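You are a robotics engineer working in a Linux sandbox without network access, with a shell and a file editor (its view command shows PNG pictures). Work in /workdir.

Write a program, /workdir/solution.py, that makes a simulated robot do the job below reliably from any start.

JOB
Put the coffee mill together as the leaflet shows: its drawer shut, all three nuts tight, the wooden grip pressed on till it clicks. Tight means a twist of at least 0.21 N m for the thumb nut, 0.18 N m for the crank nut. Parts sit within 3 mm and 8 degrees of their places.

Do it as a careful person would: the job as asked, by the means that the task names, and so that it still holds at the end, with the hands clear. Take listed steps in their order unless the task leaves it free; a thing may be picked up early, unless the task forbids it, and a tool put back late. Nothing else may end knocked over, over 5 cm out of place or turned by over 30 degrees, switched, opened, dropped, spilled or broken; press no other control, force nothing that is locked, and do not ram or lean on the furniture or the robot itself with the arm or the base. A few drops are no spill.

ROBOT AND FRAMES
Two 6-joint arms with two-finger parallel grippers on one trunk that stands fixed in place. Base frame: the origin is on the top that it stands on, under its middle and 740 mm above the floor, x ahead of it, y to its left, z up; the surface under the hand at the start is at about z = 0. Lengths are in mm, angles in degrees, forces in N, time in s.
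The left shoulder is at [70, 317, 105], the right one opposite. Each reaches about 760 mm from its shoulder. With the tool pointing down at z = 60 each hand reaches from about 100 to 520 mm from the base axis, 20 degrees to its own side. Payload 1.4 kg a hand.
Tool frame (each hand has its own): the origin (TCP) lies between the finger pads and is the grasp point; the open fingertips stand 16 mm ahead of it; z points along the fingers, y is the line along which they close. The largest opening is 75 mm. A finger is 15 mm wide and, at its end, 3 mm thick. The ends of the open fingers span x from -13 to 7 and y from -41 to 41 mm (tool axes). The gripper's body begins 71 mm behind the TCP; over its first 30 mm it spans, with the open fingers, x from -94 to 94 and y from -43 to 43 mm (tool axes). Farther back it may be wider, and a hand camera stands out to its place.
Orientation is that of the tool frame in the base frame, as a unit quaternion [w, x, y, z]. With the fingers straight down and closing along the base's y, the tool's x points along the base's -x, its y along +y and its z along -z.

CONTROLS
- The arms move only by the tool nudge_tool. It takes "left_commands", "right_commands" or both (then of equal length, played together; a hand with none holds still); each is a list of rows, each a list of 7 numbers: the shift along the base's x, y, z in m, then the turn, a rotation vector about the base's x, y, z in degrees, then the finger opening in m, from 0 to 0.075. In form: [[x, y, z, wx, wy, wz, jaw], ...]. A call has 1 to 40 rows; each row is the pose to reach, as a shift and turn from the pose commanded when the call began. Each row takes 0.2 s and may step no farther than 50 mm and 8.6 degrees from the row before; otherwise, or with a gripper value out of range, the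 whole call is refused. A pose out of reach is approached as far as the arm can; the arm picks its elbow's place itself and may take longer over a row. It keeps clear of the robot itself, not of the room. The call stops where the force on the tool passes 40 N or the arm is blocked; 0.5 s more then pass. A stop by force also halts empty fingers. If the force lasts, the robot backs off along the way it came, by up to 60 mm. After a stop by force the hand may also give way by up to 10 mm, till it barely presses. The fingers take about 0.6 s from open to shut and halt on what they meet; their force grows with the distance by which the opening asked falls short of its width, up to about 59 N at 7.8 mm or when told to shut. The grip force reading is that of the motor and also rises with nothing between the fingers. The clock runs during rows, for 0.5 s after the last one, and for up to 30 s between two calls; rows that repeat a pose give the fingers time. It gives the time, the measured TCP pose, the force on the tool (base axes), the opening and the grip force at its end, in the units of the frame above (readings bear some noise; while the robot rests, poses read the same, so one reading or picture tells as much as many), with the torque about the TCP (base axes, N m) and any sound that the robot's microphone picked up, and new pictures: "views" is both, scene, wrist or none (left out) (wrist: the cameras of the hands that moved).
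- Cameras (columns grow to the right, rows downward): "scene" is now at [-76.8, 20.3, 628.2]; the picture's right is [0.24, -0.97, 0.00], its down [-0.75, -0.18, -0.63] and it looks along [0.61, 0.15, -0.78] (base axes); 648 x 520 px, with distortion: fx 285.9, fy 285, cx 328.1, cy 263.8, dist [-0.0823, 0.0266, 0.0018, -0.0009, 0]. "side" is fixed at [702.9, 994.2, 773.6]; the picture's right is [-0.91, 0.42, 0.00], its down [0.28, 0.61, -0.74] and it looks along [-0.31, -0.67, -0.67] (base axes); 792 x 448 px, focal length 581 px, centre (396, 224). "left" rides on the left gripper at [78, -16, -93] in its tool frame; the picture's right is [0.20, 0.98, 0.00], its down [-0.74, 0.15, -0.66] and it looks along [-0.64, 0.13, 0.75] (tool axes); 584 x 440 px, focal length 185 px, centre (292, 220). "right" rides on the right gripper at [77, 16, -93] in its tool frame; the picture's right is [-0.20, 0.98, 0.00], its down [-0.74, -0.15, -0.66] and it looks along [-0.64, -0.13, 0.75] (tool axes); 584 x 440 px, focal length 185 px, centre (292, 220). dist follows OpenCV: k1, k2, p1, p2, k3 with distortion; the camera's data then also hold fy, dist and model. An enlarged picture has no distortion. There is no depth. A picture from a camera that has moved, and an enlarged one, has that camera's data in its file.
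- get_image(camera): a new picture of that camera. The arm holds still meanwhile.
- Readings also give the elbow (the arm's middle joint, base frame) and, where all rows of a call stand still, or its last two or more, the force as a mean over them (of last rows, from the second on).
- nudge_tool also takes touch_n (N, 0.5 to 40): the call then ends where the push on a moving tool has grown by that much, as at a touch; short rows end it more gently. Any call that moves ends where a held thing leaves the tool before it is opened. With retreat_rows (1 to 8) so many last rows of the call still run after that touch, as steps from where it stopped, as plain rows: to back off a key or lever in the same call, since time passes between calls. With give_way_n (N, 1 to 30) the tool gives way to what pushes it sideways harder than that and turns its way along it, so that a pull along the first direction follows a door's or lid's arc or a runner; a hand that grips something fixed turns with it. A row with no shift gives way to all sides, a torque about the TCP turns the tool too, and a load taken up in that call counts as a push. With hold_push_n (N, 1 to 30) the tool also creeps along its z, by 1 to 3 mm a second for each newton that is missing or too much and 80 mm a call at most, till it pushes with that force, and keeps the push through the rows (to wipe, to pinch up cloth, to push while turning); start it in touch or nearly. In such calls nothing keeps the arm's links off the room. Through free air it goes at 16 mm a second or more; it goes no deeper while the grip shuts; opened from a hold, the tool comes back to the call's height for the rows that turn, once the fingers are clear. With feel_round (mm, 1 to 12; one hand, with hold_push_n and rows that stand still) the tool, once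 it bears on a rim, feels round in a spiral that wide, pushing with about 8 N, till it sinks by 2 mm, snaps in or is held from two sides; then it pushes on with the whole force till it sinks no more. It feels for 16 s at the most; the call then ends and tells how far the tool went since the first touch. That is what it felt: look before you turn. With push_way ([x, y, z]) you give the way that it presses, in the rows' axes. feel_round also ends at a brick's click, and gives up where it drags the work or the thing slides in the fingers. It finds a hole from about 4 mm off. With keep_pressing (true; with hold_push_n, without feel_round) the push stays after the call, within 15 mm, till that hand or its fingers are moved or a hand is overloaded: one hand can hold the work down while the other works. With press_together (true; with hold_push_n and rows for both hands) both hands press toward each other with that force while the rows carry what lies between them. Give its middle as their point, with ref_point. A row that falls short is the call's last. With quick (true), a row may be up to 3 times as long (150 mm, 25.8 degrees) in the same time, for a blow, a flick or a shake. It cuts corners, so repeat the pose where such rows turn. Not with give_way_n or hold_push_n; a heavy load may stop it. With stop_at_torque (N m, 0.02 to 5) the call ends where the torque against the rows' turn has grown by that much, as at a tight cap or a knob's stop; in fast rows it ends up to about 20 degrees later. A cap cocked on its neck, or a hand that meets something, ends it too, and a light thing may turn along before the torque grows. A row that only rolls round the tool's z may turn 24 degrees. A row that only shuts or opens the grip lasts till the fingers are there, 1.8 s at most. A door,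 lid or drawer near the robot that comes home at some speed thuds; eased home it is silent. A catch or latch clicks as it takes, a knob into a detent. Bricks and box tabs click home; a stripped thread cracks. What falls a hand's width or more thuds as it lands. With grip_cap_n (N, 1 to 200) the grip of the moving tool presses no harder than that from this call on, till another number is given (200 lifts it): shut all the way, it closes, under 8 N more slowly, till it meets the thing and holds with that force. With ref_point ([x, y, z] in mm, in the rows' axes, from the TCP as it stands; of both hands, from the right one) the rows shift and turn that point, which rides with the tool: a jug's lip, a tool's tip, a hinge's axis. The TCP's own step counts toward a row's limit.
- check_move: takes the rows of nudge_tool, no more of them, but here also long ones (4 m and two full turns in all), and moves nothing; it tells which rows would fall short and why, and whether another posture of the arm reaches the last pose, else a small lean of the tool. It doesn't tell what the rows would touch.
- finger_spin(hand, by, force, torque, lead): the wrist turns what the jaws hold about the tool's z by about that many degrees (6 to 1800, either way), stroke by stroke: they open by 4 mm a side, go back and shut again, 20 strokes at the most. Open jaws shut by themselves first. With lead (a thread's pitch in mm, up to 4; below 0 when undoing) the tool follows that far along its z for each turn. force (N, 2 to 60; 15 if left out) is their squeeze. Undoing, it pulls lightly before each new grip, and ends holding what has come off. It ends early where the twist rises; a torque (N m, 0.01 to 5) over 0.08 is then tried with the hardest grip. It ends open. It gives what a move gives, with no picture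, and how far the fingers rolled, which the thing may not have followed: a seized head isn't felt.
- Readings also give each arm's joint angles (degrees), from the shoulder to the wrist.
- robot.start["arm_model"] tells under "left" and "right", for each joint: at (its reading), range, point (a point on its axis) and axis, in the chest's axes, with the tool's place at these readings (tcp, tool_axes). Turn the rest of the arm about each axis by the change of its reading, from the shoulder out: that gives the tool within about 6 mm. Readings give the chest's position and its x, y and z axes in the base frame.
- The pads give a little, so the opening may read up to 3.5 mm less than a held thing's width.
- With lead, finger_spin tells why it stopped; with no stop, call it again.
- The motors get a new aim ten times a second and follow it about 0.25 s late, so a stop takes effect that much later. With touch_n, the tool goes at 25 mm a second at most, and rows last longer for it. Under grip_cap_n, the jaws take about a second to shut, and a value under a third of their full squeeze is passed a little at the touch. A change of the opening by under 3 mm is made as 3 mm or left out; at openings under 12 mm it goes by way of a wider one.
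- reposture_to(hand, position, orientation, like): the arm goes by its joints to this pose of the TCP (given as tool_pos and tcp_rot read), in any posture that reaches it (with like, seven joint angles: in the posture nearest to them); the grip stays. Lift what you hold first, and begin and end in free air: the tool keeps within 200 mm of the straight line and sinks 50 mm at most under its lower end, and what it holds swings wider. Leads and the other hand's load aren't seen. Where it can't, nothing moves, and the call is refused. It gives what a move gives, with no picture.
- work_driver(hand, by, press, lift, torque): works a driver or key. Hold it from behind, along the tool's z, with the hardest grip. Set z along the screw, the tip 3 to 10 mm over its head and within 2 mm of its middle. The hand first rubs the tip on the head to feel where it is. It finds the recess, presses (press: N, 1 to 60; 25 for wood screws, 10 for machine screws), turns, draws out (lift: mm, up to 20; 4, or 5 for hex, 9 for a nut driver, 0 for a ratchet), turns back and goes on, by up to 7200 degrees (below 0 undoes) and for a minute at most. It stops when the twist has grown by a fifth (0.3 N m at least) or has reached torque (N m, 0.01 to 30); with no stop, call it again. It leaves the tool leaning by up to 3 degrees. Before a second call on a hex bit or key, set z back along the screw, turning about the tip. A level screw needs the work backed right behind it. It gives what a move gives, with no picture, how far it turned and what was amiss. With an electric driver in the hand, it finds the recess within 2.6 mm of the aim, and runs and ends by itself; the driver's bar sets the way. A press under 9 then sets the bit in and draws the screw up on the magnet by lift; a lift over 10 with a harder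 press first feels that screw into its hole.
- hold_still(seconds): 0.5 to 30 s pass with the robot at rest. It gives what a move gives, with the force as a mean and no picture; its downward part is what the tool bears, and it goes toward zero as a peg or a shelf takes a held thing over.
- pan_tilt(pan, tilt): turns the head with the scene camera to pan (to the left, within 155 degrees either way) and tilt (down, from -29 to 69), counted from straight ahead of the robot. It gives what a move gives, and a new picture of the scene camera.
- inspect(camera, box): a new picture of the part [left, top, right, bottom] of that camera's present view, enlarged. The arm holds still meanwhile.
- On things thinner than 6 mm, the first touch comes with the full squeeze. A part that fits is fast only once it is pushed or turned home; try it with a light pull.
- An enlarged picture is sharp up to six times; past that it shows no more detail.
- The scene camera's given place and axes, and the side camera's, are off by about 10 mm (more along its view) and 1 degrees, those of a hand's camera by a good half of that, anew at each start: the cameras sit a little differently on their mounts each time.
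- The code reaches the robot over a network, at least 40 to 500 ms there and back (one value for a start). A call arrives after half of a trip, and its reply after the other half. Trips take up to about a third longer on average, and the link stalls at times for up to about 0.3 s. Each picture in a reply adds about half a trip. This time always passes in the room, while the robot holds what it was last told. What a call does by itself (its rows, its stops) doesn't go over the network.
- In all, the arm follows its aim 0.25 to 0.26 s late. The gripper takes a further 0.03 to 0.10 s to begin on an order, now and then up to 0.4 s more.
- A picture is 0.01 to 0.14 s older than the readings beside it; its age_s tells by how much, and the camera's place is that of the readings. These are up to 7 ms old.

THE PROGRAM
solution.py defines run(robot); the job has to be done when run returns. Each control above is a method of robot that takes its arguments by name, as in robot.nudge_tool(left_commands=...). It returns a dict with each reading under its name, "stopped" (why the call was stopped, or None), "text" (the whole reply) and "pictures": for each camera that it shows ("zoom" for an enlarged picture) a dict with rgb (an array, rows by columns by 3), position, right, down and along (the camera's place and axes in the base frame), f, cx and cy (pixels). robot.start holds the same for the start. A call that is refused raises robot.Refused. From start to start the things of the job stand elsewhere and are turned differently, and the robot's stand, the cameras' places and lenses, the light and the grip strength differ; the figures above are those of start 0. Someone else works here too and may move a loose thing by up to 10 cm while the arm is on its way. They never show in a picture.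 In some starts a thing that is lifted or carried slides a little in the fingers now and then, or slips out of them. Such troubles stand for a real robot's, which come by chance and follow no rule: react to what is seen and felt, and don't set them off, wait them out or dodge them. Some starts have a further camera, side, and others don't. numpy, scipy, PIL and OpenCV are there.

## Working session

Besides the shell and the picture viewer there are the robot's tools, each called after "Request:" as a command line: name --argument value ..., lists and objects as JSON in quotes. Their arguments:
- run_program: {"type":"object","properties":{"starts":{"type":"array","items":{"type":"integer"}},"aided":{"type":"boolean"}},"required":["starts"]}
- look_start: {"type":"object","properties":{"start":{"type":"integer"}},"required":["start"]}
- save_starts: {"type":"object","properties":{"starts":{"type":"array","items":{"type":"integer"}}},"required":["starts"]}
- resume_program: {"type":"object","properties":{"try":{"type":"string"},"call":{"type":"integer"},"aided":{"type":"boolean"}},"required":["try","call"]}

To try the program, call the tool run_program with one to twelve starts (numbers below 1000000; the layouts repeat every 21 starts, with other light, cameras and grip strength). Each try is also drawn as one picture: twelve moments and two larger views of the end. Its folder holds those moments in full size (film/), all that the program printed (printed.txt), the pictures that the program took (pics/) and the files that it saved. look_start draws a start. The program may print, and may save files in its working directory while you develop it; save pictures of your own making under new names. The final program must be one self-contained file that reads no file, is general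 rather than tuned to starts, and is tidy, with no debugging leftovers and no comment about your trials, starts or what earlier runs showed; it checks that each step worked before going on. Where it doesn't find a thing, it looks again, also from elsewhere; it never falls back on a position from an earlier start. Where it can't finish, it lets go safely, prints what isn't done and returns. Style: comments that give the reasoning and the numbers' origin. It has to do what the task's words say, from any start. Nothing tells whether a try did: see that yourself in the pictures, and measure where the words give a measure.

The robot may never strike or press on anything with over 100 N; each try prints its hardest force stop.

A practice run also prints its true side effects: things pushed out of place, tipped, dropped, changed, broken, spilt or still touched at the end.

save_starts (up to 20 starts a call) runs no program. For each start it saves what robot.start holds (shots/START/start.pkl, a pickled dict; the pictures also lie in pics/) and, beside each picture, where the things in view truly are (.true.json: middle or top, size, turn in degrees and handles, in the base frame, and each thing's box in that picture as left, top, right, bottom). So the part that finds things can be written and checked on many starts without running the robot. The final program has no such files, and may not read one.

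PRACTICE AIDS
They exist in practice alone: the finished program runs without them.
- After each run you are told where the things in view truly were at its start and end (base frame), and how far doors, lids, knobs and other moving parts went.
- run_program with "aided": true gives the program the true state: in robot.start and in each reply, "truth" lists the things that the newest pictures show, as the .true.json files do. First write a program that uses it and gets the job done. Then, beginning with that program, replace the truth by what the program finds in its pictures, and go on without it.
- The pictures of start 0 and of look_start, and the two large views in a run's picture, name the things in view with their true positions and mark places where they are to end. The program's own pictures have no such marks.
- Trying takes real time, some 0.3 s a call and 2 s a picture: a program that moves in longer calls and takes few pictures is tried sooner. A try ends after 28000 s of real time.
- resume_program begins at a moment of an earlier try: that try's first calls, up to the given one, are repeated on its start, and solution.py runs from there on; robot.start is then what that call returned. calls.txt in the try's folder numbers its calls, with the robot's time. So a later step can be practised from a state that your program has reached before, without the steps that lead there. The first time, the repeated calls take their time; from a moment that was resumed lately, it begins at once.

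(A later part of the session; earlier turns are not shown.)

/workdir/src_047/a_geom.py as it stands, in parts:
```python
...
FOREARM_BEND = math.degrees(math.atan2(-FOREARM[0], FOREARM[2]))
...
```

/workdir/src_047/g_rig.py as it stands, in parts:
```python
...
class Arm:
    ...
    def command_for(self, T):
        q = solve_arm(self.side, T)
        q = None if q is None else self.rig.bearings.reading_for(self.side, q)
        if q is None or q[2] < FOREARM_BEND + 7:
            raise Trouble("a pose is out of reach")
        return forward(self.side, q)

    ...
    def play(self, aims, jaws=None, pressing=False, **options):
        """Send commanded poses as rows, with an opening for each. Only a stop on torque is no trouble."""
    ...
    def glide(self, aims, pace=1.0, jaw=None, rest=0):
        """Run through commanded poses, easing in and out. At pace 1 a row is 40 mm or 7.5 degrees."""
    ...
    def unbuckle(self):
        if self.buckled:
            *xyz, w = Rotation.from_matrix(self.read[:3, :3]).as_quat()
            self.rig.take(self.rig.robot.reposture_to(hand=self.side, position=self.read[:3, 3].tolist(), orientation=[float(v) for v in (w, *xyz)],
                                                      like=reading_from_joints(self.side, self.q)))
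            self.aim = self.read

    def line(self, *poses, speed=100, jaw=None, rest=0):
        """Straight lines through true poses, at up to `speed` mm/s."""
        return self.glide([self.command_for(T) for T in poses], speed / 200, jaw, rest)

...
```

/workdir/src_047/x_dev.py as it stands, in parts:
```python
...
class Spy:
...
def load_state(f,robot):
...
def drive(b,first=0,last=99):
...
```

Request:
resume_program --try "046_start178" --call 154 --aided true

```text
start 178: the program ran to its end; ended at 224 s after 15 calls; force stops 0; side effects: none; picture: runs/048_start178/film.png
truly, at the start (base frame, mm): mill case middle [331.0, 238.0, 55.0], turned -151.0 degrees; grounds drawer middle [452.0, 366.0, 22.0], turned -120.0 degrees; outer burr middle [374.0, 457.0, 11.0], turned -118.0 degrees; steel spindle middle [327.0, 37.0, 81.0], turned -131.0 degrees; thrust washer middle [34.0, 183.0, 4.0], turned 69.0 degrees; cone burr middle [249.0, 115.0, 11.0], turned 30.0 degrees; spindle sleeve middle [194.0, 55.0, 14.0], turned 26.0 degrees; red hopper middle [567.0, 468.0, 29.0], turned -128.0 degrees; hopper cover middle [630.0, 394.0, 8.0], turned -103.0 degrees; notched grind ring middle [289.0, -111.0, 6.0], turned -103.0 degrees; lock ring middle [238.0, -34.0, 4.0], turned -98.0 degrees; crank arm middle [458.0, 521.0, 14.0], turned 48.0 degrees; thumb nut middle [214.0, 158.0, 8.0], turned -53.0 degrees; thumb nut middle [100.0, -46.0, 8.0], turned 7.0 degrees; crank nut middle [132.0, 24.0, 10.0], turned 110.0 degrees; wooden crank grip middle [216.0, 318.0, 13.0], turned -49.0 degrees
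truly, at the end (base frame, mm): mill case middle [331.0, 238.0, 55.0], turned -151.0 degrees; grounds drawer middle [324.0, 251.0, 36.0], turned -151.0 degrees; outer burr middle [335.0, 232.0, 92.0], turned -151.0 degrees; steel spindle middle [335.0, 231.0, 136.0], turned -63.0 degrees; thrust washer middle [34.0, 183.0, 4.0], turned 69.0 degrees; cone burr middle [249.0, 115.0, 11.0], turned 30.0 degrees; spindle sleeve middle [194.0, 55.0, 14.0], turned 26.0 degrees; red hopper middle [567.0, 468.0, 29.0], turned -128.0 degrees; hopper cover middle [630.0, 394.0, 8.0], turned -103.0 degrees; notched grind ring middle [289.0, -111.0, 6.0], turned -103.0 degrees; lock ring middle [238.0, -34.0, 4.0], turned -98.0 degrees; crank arm middle [458.0, 521.0, 14.0], turned 48.0 degrees; thumb nut middle [214.0, 158.0, 8.0], turned -53.0 degrees; thumb nut middle [100.0, -46.0, 8.0], turned 7.0 degrees; crank nut middle [132.0, 24.0, 10.0], turned 110.0 degrees; wooden crank grip middle [214.0, 317.0, 13.0], turned -117.0 degrees
```

```bash
cd /workdir && cut -c1-260 runs/048_start178/log.txt | head -50
```

```text
washer [ 34.4 183.1   4. ] TRUE [ 286.4 -103.9    0. ] yaw -140 tilt 0
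36 ways
left sc 9 lee 4.3 z [ 0.6  0.  -0.8] x [-0.7  0.5 -0.5] cmd off [ 5.  -4.8  0.2] | left hand would fall short: row 1 (row 1: joint 4 at its end (1 is at the shoulder); short by 159.0 mm and 11.0 degrees; another posture of the arm reaches the last pose)
left sc 8 lee 3.4 z [ 0.4  0.1 -0.9] x [-0.9  0.2 -0.4] cmd off [ 6.5 -3.2 -0.9] | left hand would fall short: row 1 (row 1: the arm would meet the robot's body; short by 77.0 mm and 5.0 degrees; no clear posture reaches the last pose from here; it does with t
left sc 5 lee 0.1 z [ 0.4  0.  -0.9] x [-0.8  0.5 -0.4] cmd off [ 5.3 -3.8 -0.6] | left hand would fall short: row 1 (row 1: the arm would meet the robot's body; short by 76.0 mm and 6.0 degrees; no clear posture reaches the last pose from here; it does with t
left sc 4 lee -0.2 z [ 0.5 -0.2 -0.8] x [-0.1  0.9 -0.3] cmd off [ 3.  -4.   0.2] | left hand would fall short: row 1 (row 1: the arm would meet the robot's body; short by 82.0 mm and 16.0 degrees; no clear posture reaches the last pose from here; it does with
left sc 2 lee 2.2 z [ 0.6  0.  -0.8] x [-0.4  0.9 -0.3] cmd off [ 4.2 -3.8 -0.2] | left hand would fall short: row 1 (row 1: the arm would meet the robot's body; short by 79.0 mm and 13.0 degrees; another posture of the arm reaches the last pose)
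left sc 2 lee -0.7 z [ 0.4  0.  -0.9] x [-0.5  0.9 -0.2] cmd off [ 4.3 -3.  -0.7] | left hand would fall short: row 1 (row 1: the arm would meet the robot's body; short by 80.0 mm and 13.0 degrees; no clear posture reaches the last pose from here; it does with
left sc 1 lee -0.8 z [ 0.5 -0.2 -0.8] x [-0.5  0.7 -0.5] cmd off [ 3.7 -5.1  0.5] | left hand would fall short: row 1 (row 1: the arm would meet the robot's body; short by 75.0 mm and 9.0 degrees; no clear posture reaches the last pose from here; it does with 
right sc 0 lee -1.8 z [-0.6  0.5 -0.7] x [ 0.8  0.  -0.6] cmd off [-0.8  3.1  9. ] | right hand would fall short: row 1 (row 1: the arm would meet the robot's body; short by 45.0 mm and 12.0 degrees; no clear posture reaches the last pose from here)
left sc -3 lee 0.3 z [ 0.2  0.4 -0.9] x [-1.   0.  -0.2] cmd off [ 7.  -0.5 -2.1] | left hand would fall short: row 1 (row 1: the arm would meet the robot's body; short by 77.0 mm and 9.0 degrees; no clear posture reaches the last pose from here)
left sc -3 lee -1.2 z [ 0.5  0.2 -0.8] x [ 0.7 -0.7  0.3] cmd off [ 5.8 -1.8  4.1] | left hand would fall short: row 1 (row 1: joint 4 at its end (1 is at the shoulder); short by 222.0 mm and 94.0 degrees; another posture of the arm reaches the last pose)
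right sc -4 lee -2.8 z [-0.3  0.5 -0.8] x [-0.9 -0.1  0.3] cmd off [ 0.5  3.9 10.6] | right hand would fall short: row 1 (row 1: the arm would meet the robot's body; short by 46.0 mm and 6.0 degrees; no clear posture reaches the last pose from here)
left sc -5 lee -0.6 z [ 0.3  0.5 -0.8] x [ 0.9 -0.1  0.3] cmd off [6.1 1.  3.2] | left hand would fall short: row 1 (row 1: joint 4 at its end (1 is at the shoulder); short by 250.0 mm and 131.0 degrees; another posture of the arm reaches the last pose)
right sc -5 lee -1.9 z [-0.7  0.2 -0.7] x [ 0.7  0.3 -0.6] cmd off [0.2 3.3 9. ] | right hand would fall short: row 1 (row 1: the arm would meet the robot's body; short by 47.0 mm and 14.0 degrees; no clear posture reaches the last pose from here)
right sc -7 lee -2.3 z [-0.5  0.2 -0.8] x [ 0.8  0.2 -0.5] cmd off [-0.8  3.4  7.4] | right hand would fall short: row 1 (row 1: the arm would meet the robot's body; short by 49.0 mm and 16.0 degrees; no clear posture reaches the last pose from here)
```

```bash
cd /workdir && cat > tmp/x4.py <<'E'


def run(robot):
    b=load_state('/workdir/runs/046_start178/state_7.pkl',Spy(robot)); drive(b,7,8)
E
./mk tmp/x4.py
```

```text
(no output)
```

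Request:
resume_program --try "046_start178" --call 154 --aided true

```text
start 178: the program ran to its end; ended at 318 s after 73 calls; force stops 0; side effects: none; picture: runs/049_start178/film.png
truly, at the start (base frame, mm): mill case middle [331.0, 238.0, 55.0], turned -151.0 degrees; grounds drawer middle [452.0, 366.0, 22.0], turned -120.0 degrees; outer burr middle [374.0, 457.0, 11.0], turned -118.0 degrees; steel spindle middle [327.0, 37.0, 81.0], turned -131.0 degrees; thrust washer middle [34.0, 183.0, 4.0], turned 69.0 degrees; cone burr middle [249.0, 115.0, 11.0], turned 30.0 degrees; spindle sleeve middle [194.0, 55.0, 14.0], turned 26.0 degrees; red hopper middle [567.0, 468.0, 29.0], turned -128.0 degrees; hopper cover middle [630.0, 394.0, 8.0], turned -103.0 degrees; notched grind ring middle [289.0, -111.0, 6.0], turned -103.0 degrees; lock ring middle [238.0, -34.0, 4.0], turned -98.0 degrees; crank arm middle [458.0, 521.0, 14.0], turned 48.0 degrees; thumb nut middle [214.0, 158.0, 8.0], turned -53.0 degrees; thumb nut middle [100.0, -46.0, 8.0], turned 7.0 degrees; crank nut middle [132.0, 24.0, 10.0], turned 110.0 degrees; wooden crank grip middle [216.0, 318.0, 13.0], turned -49.0 degrees
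truly, at the end (base frame, mm): mill case middle [331.0, 238.0, 55.0], turned -151.0 degrees; grounds drawer middle [324.0, 251.0, 36.0], turned -151.0 degrees; outer burr middle [337.0, 232.0, 97.0], turned -156.0 degrees; steel spindle middle [30.0, 105.0, 6.0], turned -121.0 degrees; thrust washer middle [337.0, 233.0, 85.0], turned -120.0 degrees; cone burr middle [249.0, 115.0, 11.0], turned 30.0 degrees; spindle sleeve middle [194.0, 55.0, 14.0], turned 26.0 degrees; red hopper middle [567.0, 468.0, 29.0], turned -128.0 degrees; hopper cover middle [630.0, 394.0, 8.0], turned -103.0 degrees; notched grind ring middle [289.0, -111.0, 6.0], turned -103.0 degrees; lock ring middle [238.0, -34.0, 4.0], turned -98.0 degrees; crank arm middle [458.0, 521.0, 14.0], turned 48.0 degrees; thumb nut middle [214.0, 158.0, 8.0], turned -53.0 degrees; thumb nut middle [100.0, -46.0, 8.0], turned 7.0 degrees; crank nut middle [132.0, 24.0, 10.0], turned 110.0 degrees; wooden crank grip middle [214.0, 317.0, 13.0], turned -117.0 degrees
Trouble: the fingers missed the thrust washer
Trouble: the fingers missed the thrust washer
```

```bash
cd /workdir && cut -c1-220 runs/049_start178/log.txt | head -70; cat runs/049_start178/calls.txt | sed -n 150,230p | cut -c1-150
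```

```text
STEP 7 put the thrust washer on #154 0s cpu 0 real 1
      sight_loose v76 #156 crank arm scene => fit(0.73 n252 s0.8 [ 1.2  0.9 -1.  -0.1  0.1 -0. ]) 
  > rake #156 0s cpu 9 thrust washer way(left lean 35 w0 score 9 extra  blk [])
      sight_loose v77 #162 thrust washer left => fit(0.69 n472 s2.4 [-3.5 -0.8  1.9 -0.2  0.1 -2.6]) 
      sight_loose v78 #170 thrust washer left => fit(0.67 n345 s3.3 [ -6.7 -22.1   2.1  -0.1  -0.1   0.8]) 
  > take_thing #170 237s cpu 9 thrust washer way(left lean 28 w19 score 13 extra  blk [])
      sight_loose v79 #174 thrust washer left => fit(0.73 n404 s2.0 [-5.   0.3  2.9 -0.8 -0.4 -1.1]) 
  TROUBLE #178 251s the fingers missed the thrust washer ['fit', 'put_on', 'fetch', 'w', 'take_thing', 'close_on']
      sight_loose v81 #182 hopper cover scene => fit(0.79 n304 s1.2 [ 2.   1.1 -1.8 -0.1  0.1 -0. ]) 
      sight_loose v82 #183 crank arm scene => fit(0.72 n419 s1.1 [ 1.2  1.2 -1.4 -0.2  0.1  0. ]) 
  > take_thing #183 253s cpu 10 thrust washer way(left lean 28 w19 score 13 extra  blk [])
      sight_loose v83 #187 thrust washer left => fit(0.66 n405 s2.7 [ 3.5  2.3  1.9 -0.2 -0.1  1.3]) 
  TROUBLE #192 268s the fingers missed the thrust washer ['fit', 'put_on', 'fetch', 'w', 'take_thing', 'close_on']
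      sight_loose v85 #196 hopper cover scene => fit(0.80 n300 s1.0 [ 1.8  0.9 -1.6 -0.1  0.1  1.3]) 
      sight_loose v86 #197 crank arm scene => fit(0.73 n420 s1.1 [ 1.3  1.2 -1.5 -0.2  0.1  0. ]) 
  > take_thing #197 270s cpu 11 thrust washer way(left lean 28 w19 score 8 extra  blk [])
      sight_loose v87 #202 thrust washer left => fit(0.74 n409 s2.7 [-1.5 -0.8  2.1 -0.2  0.3 -1.9]) 
      sight_held v88 #208 left => fit(0.66 n340 s1.0 [ 0.1 -0.2 -0.4 -0.4  1.9  0. ]) 
      sight_held v89 #210 left => fit(0.65 n336 s0.1 [ 0.   0.  -0.   0.  -0.1  0.2]) 
      sight_case v90 #211 left 0.5 => fit(0.75 n221 s1.2 [-0.2  0.3 -0.3  0.1  0.1  0.1]) 
  > feel_in #211 297s cpu 12 left
        sink #213 True [  0.3   0.3 209.9] -> [ -0.3   0.3 203.5] short 0.5 F [1.0, -1.1, 1.5]
        sink #214 True [ -0.3   0.3 203.5] -> [ -0.4   0.4 199.2] short 0.2 F [2.1, -0.6, 1.6]
        sink #215 True [ -0.4   0.4 199.2] -> [ -0.7   0.7 189.4] short -0.6 F [1.5, -0.2, 1.5]
        sink #216 True [ -0.7   0.7 189.4] -> [ -1.1   1.3 185.2] short -0.8 F [2.2, -0.6, 2.0]
        sink #217 True [ -1.1   1.3 185.2] -> [  0.4   0.6 139.6] short -0.4 F [2.3, 0.2, 1.6]
      sight_seated v91 #220 thrust washer left 1.0 1.0 2.0 1.0 1.0 2.0 => fit(0.60 n129 s2.5 [ 1.6  1.4 -3.9 -0.4  0.5 -0.2]) TRUE [-2.8 -0.7 81. ] yaw 31 tilt 0
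   state 8 call 221
ALL DONE #221 312s
END spindle TRUE [327.7 -37.6  -6. ] yaw 30 tilt 92
END drawer TRUE [ -0.2 -56.3  14. ] yaw -0 tilt 0
END outer burr TRUE [-2.3  0.2 80. ] yaw -5 tilt 17
END thrust washer TRUE [-2.8 -0.7 81. ] yaw 31 tilt 0
FINISHED #227 318s rss 162 cpu 13 real 193
150 206.5 s nudge_tool
151 207.8 s nudge_tool
152 209.8 s nudge_tool
153 210.0 s inspect
154 211.4 s hold_still
155 211.6 s inspect
156 211.9 s inspect
157 220.5 s check_move
158 220.7 s check_move
159 220.9 s check_move
160 221.0 s check_move
161 224.8 s nudge_tool
162 224.9 s inspect
163 227.3 s nudge_tool
164 228.4 s nudge_tool
165 229.4 s nudge_tool
166 230.5 s nudge_tool
167 232.2 s nudge_tool
168 235.1 s nudge_tool
169 236.8 s nudge_tool
170 236.9 s inspect
171 237.5 s check_move
172 237.7 s check_move
173 239.6 s nudge_tool
174 239.8 s inspect
175 242.1 s nudge_tool
176 247.9 s nudge_tool
177 249.2 s nudge_tool
178 250.9 s nudge_tool
179 251.8 s nudge_tool
180 252.7 s nudge_tool
181 252.8 s inspect
182 253.2 s inspect
183 253.5 s inspect
184 254.1 s check_move
185 254.2 s check_move
186 255.9 s nudge_tool
187 256.1 s inspect
188 258.4 s nudge_tool
189 259.5 s nudge_tool
190 265.4 s nudge_tool
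191 266.6 s nudge_tool
192 268.3 s nudge_tool
193 269.2 s nudge_tool
194 270.1 s nudge_tool
195 270.2 s inspect
196 270.6 s inspect
197 270.9 s inspect
198 271.5 s check_move
199 271.7 s check_move
200 280.6 s nudge_tool
201 281.5 s nudge_tool
202 281.7 s inspect
203 284.0 s nudge_tool
204 285.1 s nudge_tool
205 286.2 s nudge_tool
206 287.4 s nudge_tool
207 289.3 s nudge_tool
208 289.5 s inspect
209 296.6 s nudge_tool
210 296.8 s inspect
211 297.1 s inspect
212 298.8 s nudge_tool
213 300.3 s nudge_tool
214 301.5 s nudge_tool
215 303.2 s nudge_tool
216 304.5 s nudge_tool
217 307.0 s nudge_tool
218 308.2 s nudge_tool
219 310.7 s nudge_tool
220 310.9 s inspect
221 312.2 s hold_still
222 313.1 s nudge_tool
223 314.0 s nudge_tool
224 316.1 s nudge_tool
225 317.0 s nudge_tool
226 317.9 s nudge_tool
227 318.0 s get_image
```

View /workdir/runs/049_start178/film.png

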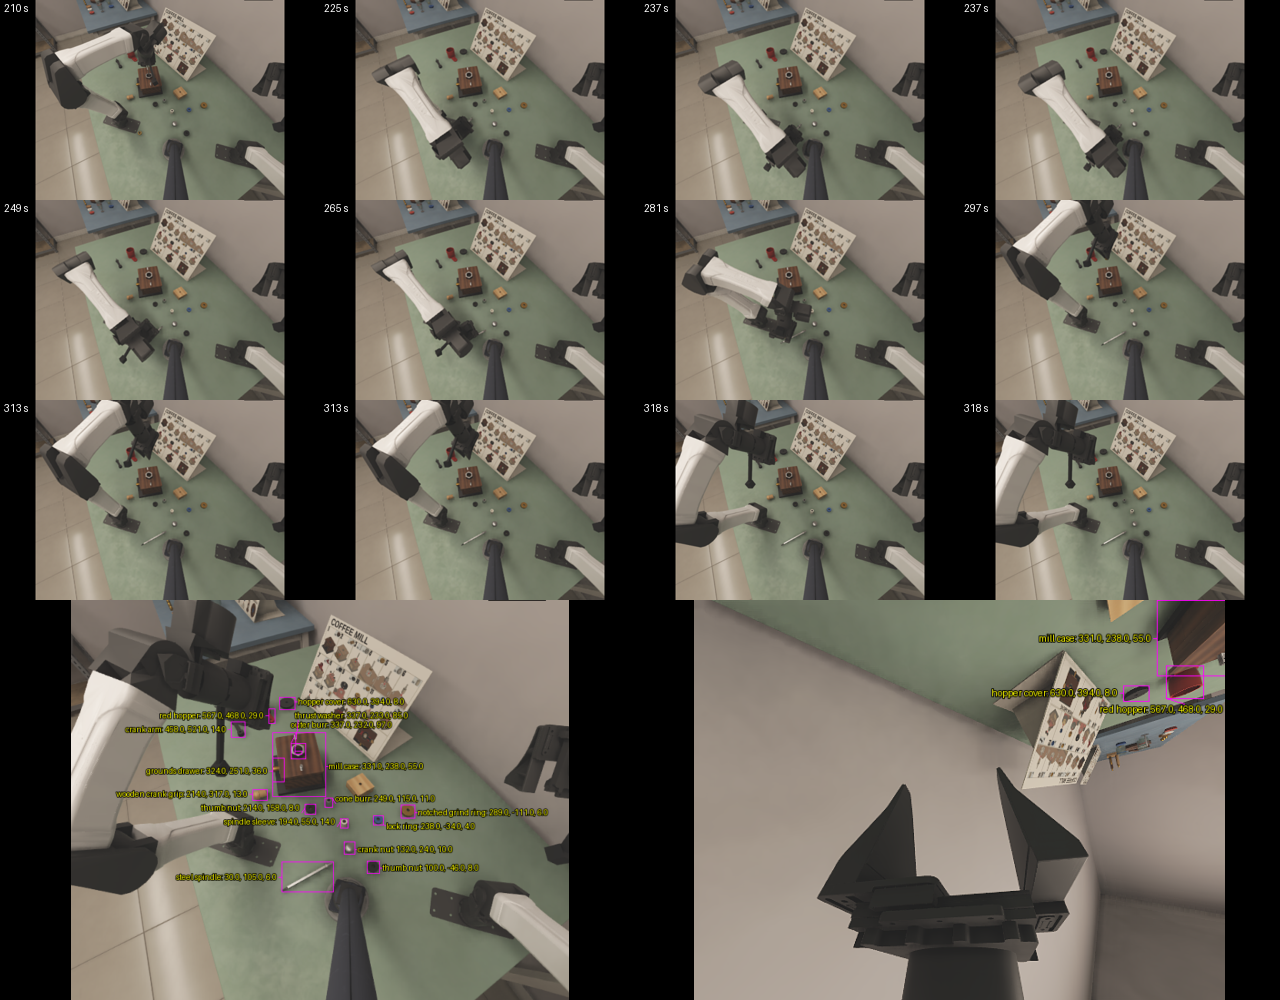

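```bash
cd /workdir && cat src/h_bench.py | sed -n 1,273p
```

```text
# --------------------------------------------------------------------------------------
# The bench: where the things are, and looking at them with the hand cameras.
# --------------------------------------------------------------------------------------

class Thing:
    """A part. It lies loose on the table, is held by an arm, or sits in the case."""

    def __init__(self, kind, T, bench):
        self.kind, self.bench, self.lying = kind, bench, T
        self.seat = self.holder = None          # its pose in the case's frame; the arm that holds it
        self.turned = 0.0                       # how far a nut has been screwed on
        self.doubt = 5.0                        # how far off its place on the table may be
        self.faint = False                      # whether it was made out only poorly, or in part
        self.unsure = False                     # whether it is being looked for elsewhere, too
        self.tumbled = False                    # whether it may have come to rest in any of its stances

    def placed(self, x=None):
        """Its pose under a state of the calibration."""
        bearings = self.bench.bearings
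        if self.holder:
            return bearings.tool(self.holder.side, self.holder.q, x) @ self.holder.hold
        if self.kind is CASE and self in self.bench.things:
            return bearings.case(x)
        return self.lying if self.seat is None else bearings.case(x) @ self.seat

    T = property(placed)

    @property
    def middle(self):
        return apply(self.T, self.kind.middle)

    @property
    def loose(self):
        """Whether it may be picked up and put aside."""
        return self.seat is None and not self.holder and not self.in_block and self.kind not in (CASE, BLOCK, LEAFLET)

    @property
    def in_block(self):
        return self.kind is SPINDLE and self.seat is None and not self.holder and tilt_of(self.lying) < 20

    @property
    def toppled(self):
        return self.loose and self.kind.stance(self.lying) > 0

    def blocks(self):
        if tilt_of(self.T) < 20:
            return placed_blocks(self.kind.blocks, flat(*self.T[:2, 3], yaw_of(self.T), self.T[2, 3]))
        # Tipped over, it takes up the box that holds it.
        frame = flat(*self.middle[:2], heading(self.T[:3, 2]))
        points = apply(inv(frame) @ self.T, self.kind.mesh.points)
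        return placed_blocks([slab(*np.c_[points.min(0), points.max(0)].ravel())], frame)


def on_its_side(T):
    return bool(abs(T[2, 2]) < 0.7)


def rocking(kind, T):
    """On its side, the hopper rolls till a lug meets the table, and the spindle may show any face."""
    return spread(0, (0, 0, 10 * (kind in (HOPPER, SPINDLE) and on_its_side(T))), T)


def levelled(kind, T, rough):
    """A fitted pose, turned about its middle till it lies as the rough one does."""
    about, axis = apply(rough, kind.middle), 2 * on_its_side(rough)
    turn = heading(T[:3, axis]) - heading(rough[:3, axis]) if kind.period or axis else 0
    return shifted(turned(rough, turn * Z, about), apply(T, kind.middle) - about)


def set_like(kind, T, rough):
    """A pose, levelled and put as low as the rough one."""
    T = levelled(kind, T, rough)
    return shifted(T, (rough - T)[2, 3] * Z)


def on_the_table(view, kind, T, rough):
    """A fitted pose, levelled and moved along the line of sight till it is as low as the rough one."""
    eye, middle = view.camera[:3, 3], apply(T, kind.middle)
    return shifted(levelled(kind, T, rough), (middle - eye) * (apply(rough, kind.middle) - middle)[2] / (middle - eye)[2])


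class Bench(Rig):
    def __init__(self, robot):
        super().__init__(robot)
        self.things = []
        self.table_tints = {name: table_tint(View(picture)) for name, picture in self.lenses.items()}
        self.shunned = []                   # (side, tool pose, cost) of ways that were barred or went wrong
        self.front_evidence = 0.0           # how much better the case has fitted than its mirror image

    def surroundings(self):
        """Blocks to keep out of, besides the things."""
        return []

    def the(self, kind):
        return next(thing for thing in self.things if thing.kind is kind)

    def arm_balls(self, side, q, gap):
        """A whole arm, more coarsely."""
        links, T = link_balls(side, q)
        hand = hand_balls(gap, self.bearings.mount(side)[:3, 3])[::-3]
        return np.vstack([links, np.c_[apply(T, hand[:, :3]), hand[:, 3] + 5]])

    def room(self, arm, skip=(), extra=()):
        other = arm.other
        blocks = [thing.blocks() for thing in self.things if thing not in skip and thing is not arm.held]
        return Room(arm.side, self.bearings, blocks + list(extra), self.arm_balls(other.side, other.true_q, other.gap), self.surroundings())

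    def travel(self, arm, T, jaw=None, pace=1.0):
        """Go to a pose by a path that keeps clear of everything."""
        load = None
        if arm.held:
            load = balls_of(arm.held.kind)
            load[:, :3] = apply(arm.hold, load[:, :3])
        goal, room = solve_arm(arm.side, T), self.room(arm)
        room.barred = arm.barred
        path = None if goal is None else room.path(arm.true_q, goal, arm.gap if jaw is None else max(arm.gap, jaw), load)
        if path is None:
            raise Trouble("there is no free path")
        arm.follow(path, pace, jaw, rest=1)

    def others_than(self, *things, near=None):
        """The meshes that may hide something near a point."""
        return [(other.kind.mesh, other.T) for other in self.things
                if other not in things and norm((other.middle - near)[:2]) < 140 + other.kind.radius]

    def look(self, name, points=None, around=0.0):
        return self.blank_arms(super().look(name, points, around))

    def look_at(self, thing, name, around):
        return self.look(name, apply(thing.T, thing.kind.mesh.points), max(around, thing.kind.margin))

    def blank_arms(self, view):
        for side, arm in self.arms.items():
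            links, T = link_balls(side, arm.true_q)
            hand = hand_balls(arm.gap, self.bearings.mount(side)[:3, 3])
            hand[:, :3] = apply(T, hand[:, :3])
            for balls in (links[:5], links[4:6], links[5:10]) + (() if side == view.name else (links[9:], hand[:-8], hand[-8:])):
                fill(view.blind, view, (balls[:, None, :3] + balls[:, 3:, None] * SPHERE).reshape(-1, 3), grow=4)
        return view

    def colours(self, view, without=(), fixtures=FIXTURES):
        """A view's colours, with the robot and the known things covered."""
        colours = Colours(view, self.table_tints[view.name])
        for mesh in view.hiders:
            fill(colours.covered, view, apply(view.camera, mesh.points), mesh.faces, 1.5)
        for mesh in fixtures:
            fill(colours.covered, view, mesh.points, grow=5)
        for thing in self.things:
            if thing not in without:
                self.cover(colours, thing)
        return colours

    @staticmethod
    def cover(colours, thing):
        mesh = thing.kind.mesh
        if thing.kind is LEAFLET:
            fill(colours.covered, colours.view, apply(thing.T, np.vstack([mesh.points, [(-210, 195, 0), (210, 195, 0)]])), grow=8)
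        else:
            fill(colours.covered, colours.view, apply(thing.T, mesh.points), mesh.faces, 3.5)

    def spare(self, name, thing):
        """Millimetres to leave around a thing so that it is surely in an enlarged picture."""
        doubt = self.bearings.doubt(Viewpoint(name, self.given(name), self.bearings), thing.placed, thing.middle)
        return 4 + 3 * math.sqrt(np.trace(doubt[:3, :3]) / 3)

    def sight_case(self, name, least=0.45):
        """Learn from a picture of the case. Gives the fit, or None."""
        case = self.the(CASE)
        view = self.look_at(case, name, self.spare(name, case))
        others = self.others_than(case, near=case.middle)
        fit = self.bearings.learn(view, CASE.mesh, self.bearings.case, others, least=least)
        if fit and self.front_evidence < 0.5 and not any(thing.seat is not None for thing in self.things):
            # Only the plinth, the label and the drawer's opening tell its front from its back.
            both = [refine([view], CASE.mesh, fit.T @ flat(0, 0, turn), spread(0.5, 0.2), case.middle, others) for turn in (0, 180)]
            self.front_evidence += both[0].cover - both[1].cover
            if self.front_evidence < 0:
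                self.bearings.x[Bearings.PLACE[2]] += 180
                self.front_evidence *= -1
        return fit

    def sight_fingers(self, arm):
        """Learn the camera's mount from a picture of the fingers."""
        tips = [(x, y * (arm.gap / 2 + 8), z) for x, z in ((0, 15), (0, -35), (-35, -30)) for y in (-1, 1)]
        view = self.look(arm.side, apply(arm.T, tips), 14)
        view.hiders = []
        return self.bearings.learn(view, finger_mesh(arm.gap), lambda x: self.bearings.tool(arm.side, view.given, x),
                                   noise=spread(0.5, 0.3), least=0.6)

    def sight_loose(self, thing, name):
        """Fit a thing on the table about where it is thought to be. Gives the view and the fit, or None.
        Only a hand's camera gets near enough to tell a nut that is upside down."""
        kind, T, any_stance = thing.kind, thing.T, thing.tumbled and name != "scene"
        view = self.look_at(thing, name, self.spare(name, thing) + 2.5 * thing.doubt)
        colours, others = self.colours(view, [thing], ()), self.others_than(thing, near=thing.middle)
        blurred = self.bearings.doubt(view, thing.placed, thing.middle)

        def fitted(guess, prior):
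            # Far from the case, a hand may be up to 5 mm higher or lower than the calibration has it.
            fits = [locate(view, kind.mesh, guess, prior + rocking(kind, guess) + spread((0, 0, up), (up / 8, up / 8, 0)), apply(guess, kind.middle),
                           others, (0, -8, 8) if on_its_side(guess) else (0,), 4, restarts=6) for up in ((0.3,) if name == "scene" else (0.8, 4))]
            return fits[-1] if fits[-1].cover > fits[0].cover + 0.06 or fits[0].strain > 4 else fits[0]

        def guesses():
            yield T, blurred + spread((thing.doubt, thing.doubt, 0), (0.2, 0.2, 1.5 * thing.doubt))
            # Failing that, its colours show where to begin.
            for blob in colours.blobs()[:4] if thing.loose else ():
                if colours.area(kind.paint, blob) > 0.15 * kind.paint_area:
                    for stance in kind.stances if any_stance else [kind.stances[kind.stance(T)]]:
                        for _, guess in colours.guess(kind, stance, blob)[:2]:
                            yield guess, blurred / 4 + spread((2, 2, 1), (0.2, 0.2, 6))

        found = []
        for guess, prior in guesses():
            fit = fitted(guess, prior)
            # Standing up, the spindle is too thin to show a colour.
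            agreement = 1 if thing.in_block else colours.agreement(kind.mesh, fit.T)[0][0]
            if fit.cover > 0.4 and fit.strain < 6 and agreement > 0.3:
                found.append((fit.cover + agreement + 0.03 * (guess is T), guess, fit))
                if not any_stance:
                    break
        if not found:
            return None
        _, thing.lying, fit = max(found, key=lambda option: option[0])
        return view, fit

    def sight_seated(self, thing, name, shift, turn):
        """Fit a part that is on the mill, allowing it so much play. Gives the fit, or None."""
        kind = thing.kind
        view = self.look_at(thing, name, 8 + 2.5 * np.max(shift))
        pivot = thing.T[:3, 3]
        prior = self.bearings.doubt(view, thing.placed, pivot) + spread(shift, turn, self.bearings.case()) + spread(0.7, 0.2)
        fit = locate(view, kind.mesh, thing.T, prior, pivot, self.others_than(thing, near=thing.middle), tries=4, restarts=6)
        return fit if fit.cover > 0.4 and fit.count > 40 and fit.strain < 5 else None

    def sight_spindle(self, name):
        """The spindle leans by up to 5 degrees, most of all under the crank. Gives its top as the
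        rings and the hub around it show it, or None."""
        stack = [thing for thing in self.things if thing.kind in (SPINDLE, GRIND_RING, LOCK_RING, CRANK) and thing.seat is not None]
        C = self.bearings.case()
        mesh = join([SPINDLE_END] + [(CRANK_HUB if thing.kind is CRANK else thing.kind.mesh).at(pose((0, 0, FITTINGS[thing.kind].seat)))
                                     for thing in stack if thing.kind is not SPINDLE])
        view, foot = self.look(name, apply(C, mesh.points), 25), apply(C, (0, 0, SPINDLE_FOOT))
        prior = self.bearings.doubt(view, self.bearings.case, foot) + spread(1.2, (1.2, 1.2, 0))
        fit = locate(view, mesh, C, prior, foot, self.others_than(*stack, near=foot), tries=4, restarts=8)
        return apply(fit.T, (0, 0, SPINDLE_TOP)) if fit.cover > 0.4 and fit.strain < 5 else None

    def sight_held(self, arm, slip=1.0, tilt=3.0):
        """Measure how the thing sits in the fingers. The pads fix its sideways place, but it
        may have slid on them or turned about the line on which they close."""
        thing = arm.held
        view = self.look_at(thing, arm.side, 4 + 4 * slip)
        prior = spread((0.15 * slip, 0.6, 1.5 * slip), (1.0, tilt * slip, 1.5), rz(heading(arm.T[:3, 1]) - 90))
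        fit = locate(view, thing.kind.mesh, thing.T, prior, apply(arm.T, (0, 0, 8)), self.others_than(thing, near=thing.middle),
                     tries=3, restarts=6)
        if fit.cover < 0.4:
            return None
        arm.hold = inv(arm.T) @ fit.T
        return fit

    def sight_tilt(self, arm):
        """A hand's own camera hardly tells whether a thin rod tilts toward it, so another one is asked."""
        thing, pivot, closing = arm.held, apply(arm.T, (0, 0, 8)), arm.T[:3, 1]
        for name in ("scene", arm.other.side):
            view = self.look_at(thing, name, 12)
            prior = self.bearings.doubt(view, thing.placed, pivot) + spread(1.0, (0.3, 3, 0.3), rz(heading(closing) - 90))
            fit = locate(view, thing.kind.mesh, thing.T, prior, pivot, self.others_than(thing, near=thing.middle), tries=4, restarts=4)
            if fit.cover > 0.5 and closing @ fit.covariance[3:, 3:] @ closing < 1:
                arm.hold = inv(arm.T) @ turned(thing.T, closing * (fit.step[3:] @ closing), pivot)
                self.sight_held(arm, tilt=0.3)
                return fit
        return None
```

```bash
cd /workdir && sed -n 82,197p src/g_rig.py; sed -n 1,215p src/m_mill.py
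```

```text
            if reply["stopped"] or distance > 70 or "out of reach" in reply["text"] and (angle > 20 or not pressing and distance > 15):
                self.aim = self.read
                if "stop_at_torque" in options and re.search("torque|twist", reply["stopped"] or ""):
                    break
                raise Trouble(reply["stopped"] or ("the arm would meet the robot" if "would meet" in reply["text"] else "the arm couldn't follow"))
        return reply

    def glide(self, aims, pace=1.0, jaw=None, rest=0):
        """Run through commanded poses, easing in and out. At pace 1 a row is 40 mm or 7.5 degrees."""
        aims = [self.aim] + list(aims)
        marks = np.cumsum([0] + [max(d / 40, a / 7.5, 1e-6) for d, a in map(apart, aims, aims[1:])]) / pace
        rows = []
        for start, end in itertools.pairwise(np.linspace(0, marks[-1], math.ceil(marks[-1] / 33) + 1)):
            count = math.ceil(end - start + min(2.0, 1.5 * (end - start)))
            speeds = np.minimum(1, np.minimum(np.arange(count) + 1, count - np.arange(count)) / 3)
            for mark in start + (end - start) * np.cumsum(speeds) / speeds.sum():
                k = min(max(np.searchsorted(marks, mark), 1), len(aims) - 1)
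                rows.append(between(aims[k - 1], aims[k], (mark - marks[k - 1]) / (marks[k] - marks[k - 1])))
        if self.q[2] < FOREARM_BEND + 18:
            # From a straight arm the controller may bend the elbow either way, which shows after some 10 mm.
            count = next((k for k, q in enumerate(solve_arm(self.side, T) for T in rows) if q is not None and q[2] > FOREARM_BEND + 22), 0)
            if count:
                self.play(rows[:count], jaw)
                rows = rows[count:]
        self.unbuckle()
        return self.play(rows + rows[-1:] * rest, jaw)

    def unbuckle(self):
        if self.buckled:
            *xyz, w = Rotation.from_matrix(self.read[:3, :3]).as_quat()
            self.rig.take(self.rig.robot.reposture_to(hand=self.side, position=self.read[:3, 3].tolist(), orientation=[float(v) for v in (w, *xyz)],
                                                      like=reading_from_joints(self.side, self.q)))
            self.aim = self.read

    def line(self, *poses, speed=100, jaw=None, rest=0):
        """Straight lines through true poses, at up to `speed` mm/s."""
        return self.glide([self.command_for(T) for T in poses], speed / 200, jaw, rest)

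    def follow(self, path, pace=1.0, jaw=None, rest=0):
        """Along a path of true joint angles. Where the controller won't go on, the arm backs up the way it came."""
        dense = [a + (b - a) * share for a, b in itertools.pairwise(path)
                 for share in np.linspace(0, 1, math.ceil(np.abs(b - a).max() / 4) + 2)[1:]]
        aims = [forward(self.side, self.rig.bearings.reading_for(self.side, q)) for q in dense]
        try:
            return self.glide(aims, pace, jaw, rest)
        except Trouble as trouble:
            if "meet the robot" in str(trouble):
                k = int(np.argmin([swept(q, self.true_q) for q in dense]))
                self.barred = self.barred[-3:] + dense[k + 1:k + 2]
                if k:
                    self.glide(aims[max(k - 8, 0):k][::-1], pace)
            raise

    def trim(self, share=1.0):
        """Rows are relative, so a load's droop is made good by counting from where the hand is."""
        self.aim = between(self.aim, self.read, share)

    def grip(self, jaw, **options):
        return self.play([self.aim] * 2, jaw, **options)


class Rig:
    def __init__(self, robot):
        self.robot = robot
        self.arms = {side: Arm(side, self) for side in SIDES}
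        self.take(robot.start)
        self.lenses = dict(robot.start["pictures"])
        self.bearings = Bearings({side: inv(self.arms[side].read) @ camera_pose(self.lenses[side]) for side in SIDES})

    def take(self, reply):
        for arm in self.arms.values():
            if arm.side + "_tool_pos" in reply:
                arm.take(reply)
        return reply

    def turn_head(self, pan, tilt):
        reply = self.take(self.robot.pan_tilt(pan=float(pan), tilt=float(np.clip(tilt, -29, 69))))
        self.lenses["scene"] = reply["pictures"]["scene"]

    def given(self, name):
        return camera_pose(self.lenses["scene"]) if name == "scene" else self.arms[name].q.copy()

    def box_around(self, name, points):
        """The box of that camera's picture that holds these points, of the picture's own shape."""
        lens = self.lenses[name]
        size = vec(*lens["rgb"].shape[1::-1])
        if points is None:
            return [0, 0, *size]
        local = apply(inv(self.bearings.camera(name, self.given(name))), points)
        rays = np.clip(local[:, :2] / np.maximum(local[:, 2:], 10), -1.7, 1.7)
        k1, k2 = lens.get("dist", (0, 0))[:2]
        squares = (rays ** 2).sum(1, keepdims=True)
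        at = rays * (1 + k1 * squares + k2 * squares ** 2) * lens["f"] + (lens["cx"], lens["cy"])
        low, high = np.clip(at.min(0), 0, size), np.clip(at.max(0), 0, size)
        half = size / 2 * np.clip(((high - low) / size).max(), 1 / 6, 1)      # sharp up to six times
        middle = np.clip((low + high) / 2, half, size - half)
        return [*(middle - half), *(middle + half)]

    def look(self, name, points=None, around=0.0):
        """A picture, enlarged to show these points with `around` mm to spare."""
        if points is not None:
            points = np.atleast_2d(points)
            points = (points[::len(points) // 200 + 1, None] + around * np.vstack([np.eye(3), -np.eye(3)])).reshape(-1, 3)
        box = [float(v) for v in self.box_around(name, points)]
        picture = self.robot.inspect(camera=name, box=box)["pictures"]["zoom"]
        given = camera_pose(picture) if name == "scene" else self.given(name)
        view = View(picture, self.bearings.camera(name, given))
        view.name, view.given = name, given
        if name != "scene":
            view.hiders = [finger_mesh(self.arms[name].gap).at(inv(self.bearings.mount(name)))]
        return view

    def renew(self, view):
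        """Bring a view's camera pose up to date with the calibration."""
        view.camera = self.bearings.camera(view.name, view.given)
        return view


# --------------------------------------------------------------------------------------
# Putting the mill together. Each step may be begun again after any trouble.
# --------------------------------------------------------------------------------------

class Thread:
    """A nut runs down freely for about `turns` turns. It is then tightened to `torque` N m."""

    def __init__(self, pitch, turns, torque):
        self.pitch, self.turns, self.torque = pitch, turns, torque


# Over 0.55 N m a thumb nut would turn the case. The crank nut takes up to 0.25 just to level the crank.
THREADS = {THUMB_NUT: Thread(1.25, 6.1, 0.30), CRANK_NUT: Thread(1.0, 6.4, 0.33)}


class Mill(Hands):
    def seated(self, kind, stud=None):
        """The part of this kind that is on the mill, or on that stud; else None."""
        return next((thing for thing in self.things if thing.kind is kind and thing.seat is not None
                     and (stud is None or thing.seat[0, 3] * stud > 0)), None)

    @property
    def crank(self):
        """The way that the crank points, in the case's frame."""
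        return yaw_of(self.the(CRANK).seat)

    def feel_in(self, arm, P):
        """Lower the held part to where it is let go; P is its pose when seated. The wrist is too soft
        to slide a part about, so it is dabbed down where the hole most likely is, and each miss rules
        out what lies around. Gives P as it was felt."""
        kind, fitting = arm.held.kind, FITTINGS[arm.held.kind]
        ticks = np.arange(-20, 21) * 0.35
        grid = np.stack(np.meshgrid(ticks, ticks, 0, indexing="ij"), -1)[:, :, 0]
        offsets, higher = grid @ rz(heading(arm.T[:3, 1]) - 90).T, 0.0

        def tool(P, height):
            return shifted(P, (height + higher - fitting.seat) * Z) @ inv(arm.hold)

        def height():
            return arm.held.T[2, 3] - P[2, 3] + fitting.seat - higher

        for gate in fitting.gates:
            # The pads leave less doubt across the fingers than along them.
            belief = (1 + ((grid / (4.5 if kind is SPINDLE else 3, 1.8, 1)) ** 2).sum(2)) ** -3
            floor = max(gate - 7, fitting.release)
            for dab, twist in enumerate(itertools.cycle(fitting.twists if gate == fitting.gates[-1] else (0,))):
                landed = offsets.reshape(-1, 3)[ndimage.gaussian_filter(belief, fitting.capture / 0.7).argmax()]
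                aim = shifted(P, landed) @ flat(0, 0, twist)
                if dab or gate == fitting.gates[0]:
                    # Coming from above, the joints have taken up their play before the last step.
                    arm.line(tool(aim, gate + 8), tool(aim, gate + 3), speed=40, rest=1)
                    self.settle(arm, tool(aim, gate + 3), max(0.5, fitting.capture / 2.5), 3)
                    landed = (arm.held.T - P)[:3, 3] * (1, 1, 0)
                if self.sink(arm, tool(aim, gate - 3)):
                    self.sink(arm, tool(aim, floor))
                self.check_grip(arm)
                if height() < floor + 2.2:
                    break
                if dab == 17:
                    raise Trouble(f"the {kind.name} doesn't go on")
                belief *= 1 - 0.85 * np.exp(-(((offsets - landed) ** 2).sum(2) / fitting.capture ** 2) ** 2)
                higher = min(higher + max(height() - gate, 0), 4)
                arm.line(tool(aim, gate + 5), speed=40)
            P = aim
        if floor > fitting.release:
            self.sink(arm, tool(P, fitting.release), 40)
        # A ring that binds in the fingers' hold runs down once it is let go; lifting it would pull the spindle out.
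        if height() > fitting.release + 3 and kind not in (WASHER, CONE, SLEEVE, GRIND_RING, LOCK_RING):
            raise Trouble(f"the {kind.name} sticks on its way")
        return P

    def rise(self, arm, by):
        arm.trim()
        while by > 5 and slack(arm.side, shifted(arm.aimed, by * Z)) < -3:
            by -= 3
        arm.line(shifted(arm.aimed, max(by, 1) * Z), speed=70, rest=1)

    def put_on(self, kind, find_ways):
        """Fetch a part, put it on and open the fingers. Gives the way in which that was done."""
        way, fitting = self.fetch(kind, find_ways), FITTINGS[kind]
        arm = self.arms[way.side]
        self.travel(arm, shifted(self.bearings.case() @ way.goal, (fitting.hover - fitting.seat) * Z) @ inv(arm.hold))
        arm.trim()
        self.check_hold(arm)
        if not self.find_case(arm.side):
            self.find_case("scene")
        P = self.bearings.case() @ way.goal
        if kind is SPINDLE:
            self.sight_tilt(arm)
        top = self.sight_spindle(arm.side) if kind in (CRANK, CRANK_NUT) else None
        if top is not None:
            P = pose(top + (fitting.seat - SPINDLE_TOP) * Z, P[:3, :3])
        if kind is GRIP:
            self.sight_crank(arm.side)
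            P = pose(apply(self.the(CRANK).T, (CRANK_THROW, 0, 10)), P[:3, :3])
        try:
            P = inv(self.bearings.case()) @ self.feel_in(arm, P)
        except Trouble:
            # It may sit otherwise in the fingers than it seems to. As no way has this grasp, it is put down and taken anew.
            arm.grasp, arm.held.tumbled = Grasp(arm.grasp.width, inv(arm.hold)), True
            self.rise(arm, fitting.hover - arm.held.T[2, 3])
            raise
        # A nut rests where its thread begins, and the grip where it begins to bind.
        self.let_go(arm, shifted(P, (fitting.release - fitting.seat) * Z) if kind in (*THREADS, GRIP) else pose(way.goal[:3, 3], P[:3, :3]))
        return way

    def fit(self, kind, find_ways=None):
        """Put on a part that needs no fastening, and see that it has got to its seat."""
        fitting = FITTINGS[kind]
        if not self.seated(kind):
            arm = self.arms[self.put_on(kind, find_ways or (lambda: self.fitting_ways(kind, self.bearings.case()))).side]
            self.rise(arm, fitting.hover - fitting.release)
            self.check_seat(self.seated(kind), arm)

    def check_seat(self, thing, arm):
        """See a part on its seat. Unseen it may just be hidden, unless it turns up on the table."""
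        if self.sight_seated(thing, arm.side, (1, 1, 2), (1, 1, 2)):
            return
        self.park(arm)
        if self.sight_seated(thing, "scene", (1, 1, 2), (1, 1, 2)):
            return
        thing.unsure = True
        self.search("scene", (thing.kind,), toppled=True)
        for other in [other for other in self.things if other.faint and other.loose]:
            self.confirm(other)
        thing.unsure = thing.kind not in self.missing()
        if thing.unsure:
            self.things.remove(thing)
            raise Trouble(f"the {thing.kind.name} has fallen off")

    def fit_crank(self):
        """Of the four ways in which it fits the spindle's square, the leaflet's is liked best,
        provided that the nut and the grip can then be put on."""
        C, first = self.bearings.case(), yaw_of(self.the(SPINDLE).seat)
        spans = {crank: self.crank_span(C, crank) for crank in wrap(first + np.arange(0, 360, 90))}
        worth = {crank: span / 4 + (span >= 50) * (100 + 100 * (abs(crank) < 45)) for crank, span in spans.items()}

        def find_ways():
            ways = []
            for crank, bonus in worth.items():
                for way in self.fitting_ways(CRANK, self.bearings.case(), [seat_of(CRANK, crank)]):
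                    way.score += bonus
                    ways.append(way)
            return ranked(ways)

        self.fit(CRANK, find_ways)

    def set_crank(self, seat):
        grip = self.seated(GRIP)
        if grip:
            grip.seat = seat @ inv(self.the(CRANK).seat) @ grip.seat
        self.the(CRANK).seat = seat

    def sight_crank(self, name):
        """It turns freely, and droops by some 4 degrees until its nut is tight."""
        for turn in (5, 20):
            fit = self.sight_seated(self.the(CRANK), name, 1.0, (2, 2, turn))
            if fit:
                self.set_crank(inv(self.bearings.case()) @ fit.T)
                return True
        return False

    def reach_crank(self, way):
        """Bring the open fingers around the crank's pin or grip. Gives the arm."""
        arm, point, self.under_way = self.arms[way.side], way.grasp.tool[:3, 3], way
        T = way.goal @ way.grasp.tool
        self.travel(arm, T @ pose((0, 0, -40)), max(way.grasp.opening, 34))
        self.sight_crank(arm.side)
        moved = apply(self.the(CRANK).T, point) - T[:3, 3]
        if norm(moved) > 18:
            raise Trouble("the crank has turned")
        self.come_in(arm, shifted(T, moved), shifted(T, moved) @ pose((0, 0, -25)))
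        return arm

    def leave_crank(self, arm, opening):
        arm.grip(max(opening, 34))
        arm.line(arm.aimed @ pose((0, 0, -35)), speed=70, rest=1)
        arm.trim()

    def swing_crank(self, goals, before):
        """Turn the crank till it points the nearest of these ways."""
        for _ in range(8):
            turns = sorted((wrap(goal - self.crank) for goal in goals), key=abs)
            if abs(turns[0]) < 4:
                return
            grasps = KNOB_GRASPS if self.seated(GRIP) else PIN_GRASPS
            way = next(filter(None, (self.swing_way(self.crank, turn, grasps, before) for turn in turns)), None)
            if way is None:
                break
            self.begin(way)
            arm = self.reach_crank(way)
            self.close_on(arm, way.grasp, CRANK.name, arm.aimed @ pose((0, 0, -35)))
            droop = (arm.aimed - way.goal @ way.grasp.tool)[2, 3] * Z
            try:
                arm.line(*(shifted(T, droop) for T in way.extra), speed=70, rest=1)
                self.set_crank(flat(0, 0, way.turn) @ self.the(CRANK).seat)
            finally:
                self.leave_crank(arm, way.grasp.opening)
            self.sight_crank(arm.side)
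        raise Trouble("the crank can't be turned to where it is wanted")

    def square_up(self, arm, way):
        """Bring the held pin to where it should be, which also stands the spindle upright."""
        C = self.bearings.case()
        seat = seat_of(CRANK, yaw_of(inv(C) @ way.goal))
        T = shifted(arm.aimed, (C @ seat @ way.grasp.tool - arm.aimed)[:3, 3] * (1, 1, 0))
        arm.line(T, speed=20, rest=1)
        self.set_crank(seat)

    def screw(self, nut, way, helper=None):
        """Turn a nut clockwise, stroke by stroke, till it is tight. The open fingers are around it."""
        arm, thread, fitting = self.arms[way.side], THREADS[nut.kind], FITTINGS[nut.kind]
        width, end = way.grasp.width, way.extra / 2
```

```bash
cd /workdir && grep -n "jaw=\|\.follow(\|\.glide(\|\.travel(" src/*.py | grep -v "def " | cut -c1-200
```

```text
src/g_rig.py:118:        return self.glide([self.command_for(T) for T in poses], speed / 200, jaw, rest)
src/g_rig.py:126:            return self.glide(aims, pace, jaw, rest)
src/g_rig.py:132:                    self.glide(aims[max(k - 8, 0):k][::-1], pace)
src/h_bench.py:121:        arm.follow(path, pace, jaw, rest=1)
src/i_survey.py:78:                self.travel(arm, T)
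src/i_survey.py:223:                self.travel(arm, poses[k])
src/i_survey.py:241:                self.travel(arm, T)
src/i_survey.py:359:                arm.follow([arm.true_q, solve_arm(arm.side, parked(arm.side, arm.q[0]))], rest=1)
src/l_hands.py:66:        self.travel(arm, backed_off(way.goal @ way.grasp.tool, distance), way.grasp.opening)
src/l_hands.py:111:        self.travel(arm, backed_off(way.goal @ inv(arm.hold), 30))
src/l_hands.py:231:        self.travel(arm, shifted(self.bearings.case() @ grasp.tool, 35 * Z), grasp.opening)
src/m_mill.py:84:        self.travel(arm, shifted(self.bearings.case() @ way.goal, (fitting.hover - fitting.seat) * Z) @ inv(arm.hold))
src/m_mill.py:169:        self.travel(arm, T @ pose((0, 0, -40)), max(way.grasp.opening, 34))
src/m_mill.py:266:            self.travel(arm, shifted(T, 22 * Z), way.grasp.opening)
src/m_mill.py:345:        self.travel(arm, tool(0, 104, 30))
src/m_mill.py:402:        self.travel(arm, backed_off(drawer.T @ at_knob, 35), grasp.opening)
src/x_basic.py:6:        s.r=robot; s.T={}; s.cmd={}; s.jaw={'left':75,'right':75}; s.log=[]; s.n=0; s.take(robot.start); s.cmd=dict(s.T)
```

```bash
cd /workdir && cat > tmp/e1.py <<'E'
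from tmp.ed import *
sub('g_rig','''        if self.q[2] < FOREARM_BEND + 18:''','''        # Fingers that have just let go may still straddle something, so they narrow only 200 mm on, or at the end.
        rows, jaw = rows + rows[-1:] * rest, self.jaw if jaw is None else jaw
        jaws = [max(jaw, self.jaw) if k < min(6, len(rows) - 1) else jaw for k in range(len(rows))]
        if self.q[2] < FOREARM_BEND + 18:''')
sub('g_rig','''            if count:
                self.play(rows[:count], jaw)
                rows = rows[count:]
        self.unbuckle()
        return self.play(rows + rows[-1:] * rest, jaw)''','''            if count:
                self.play(rows[:count], jaws[:count])
                rows, jaws = rows[count:], jaws[count:]
        self.unbuckle()
        return self.play(rows, jaws)''')
sub('g_rig','''    def line(self, *poses, speed=100, jaw=None, rest=0):
        """Straight lines through true poses, at up to `speed` mm/s."""
        return self.glide([self.command_for(T) for T in poses], speed / 200, jaw, rest)''','''    def line(self, *poses, speed=100, rest=0):
        """Straight lines through true poses, at up to `speed` mm/s."""
        return self.glide([self.command_for(T) for T in poses], speed / 200, rest=rest)''')
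E
PYTHONPATH=. python3 tmp/e1.py; grep -n "\.line(.*jaw" src/*.py; ./mk tmp/x4.py
```

```text
(no output)
```

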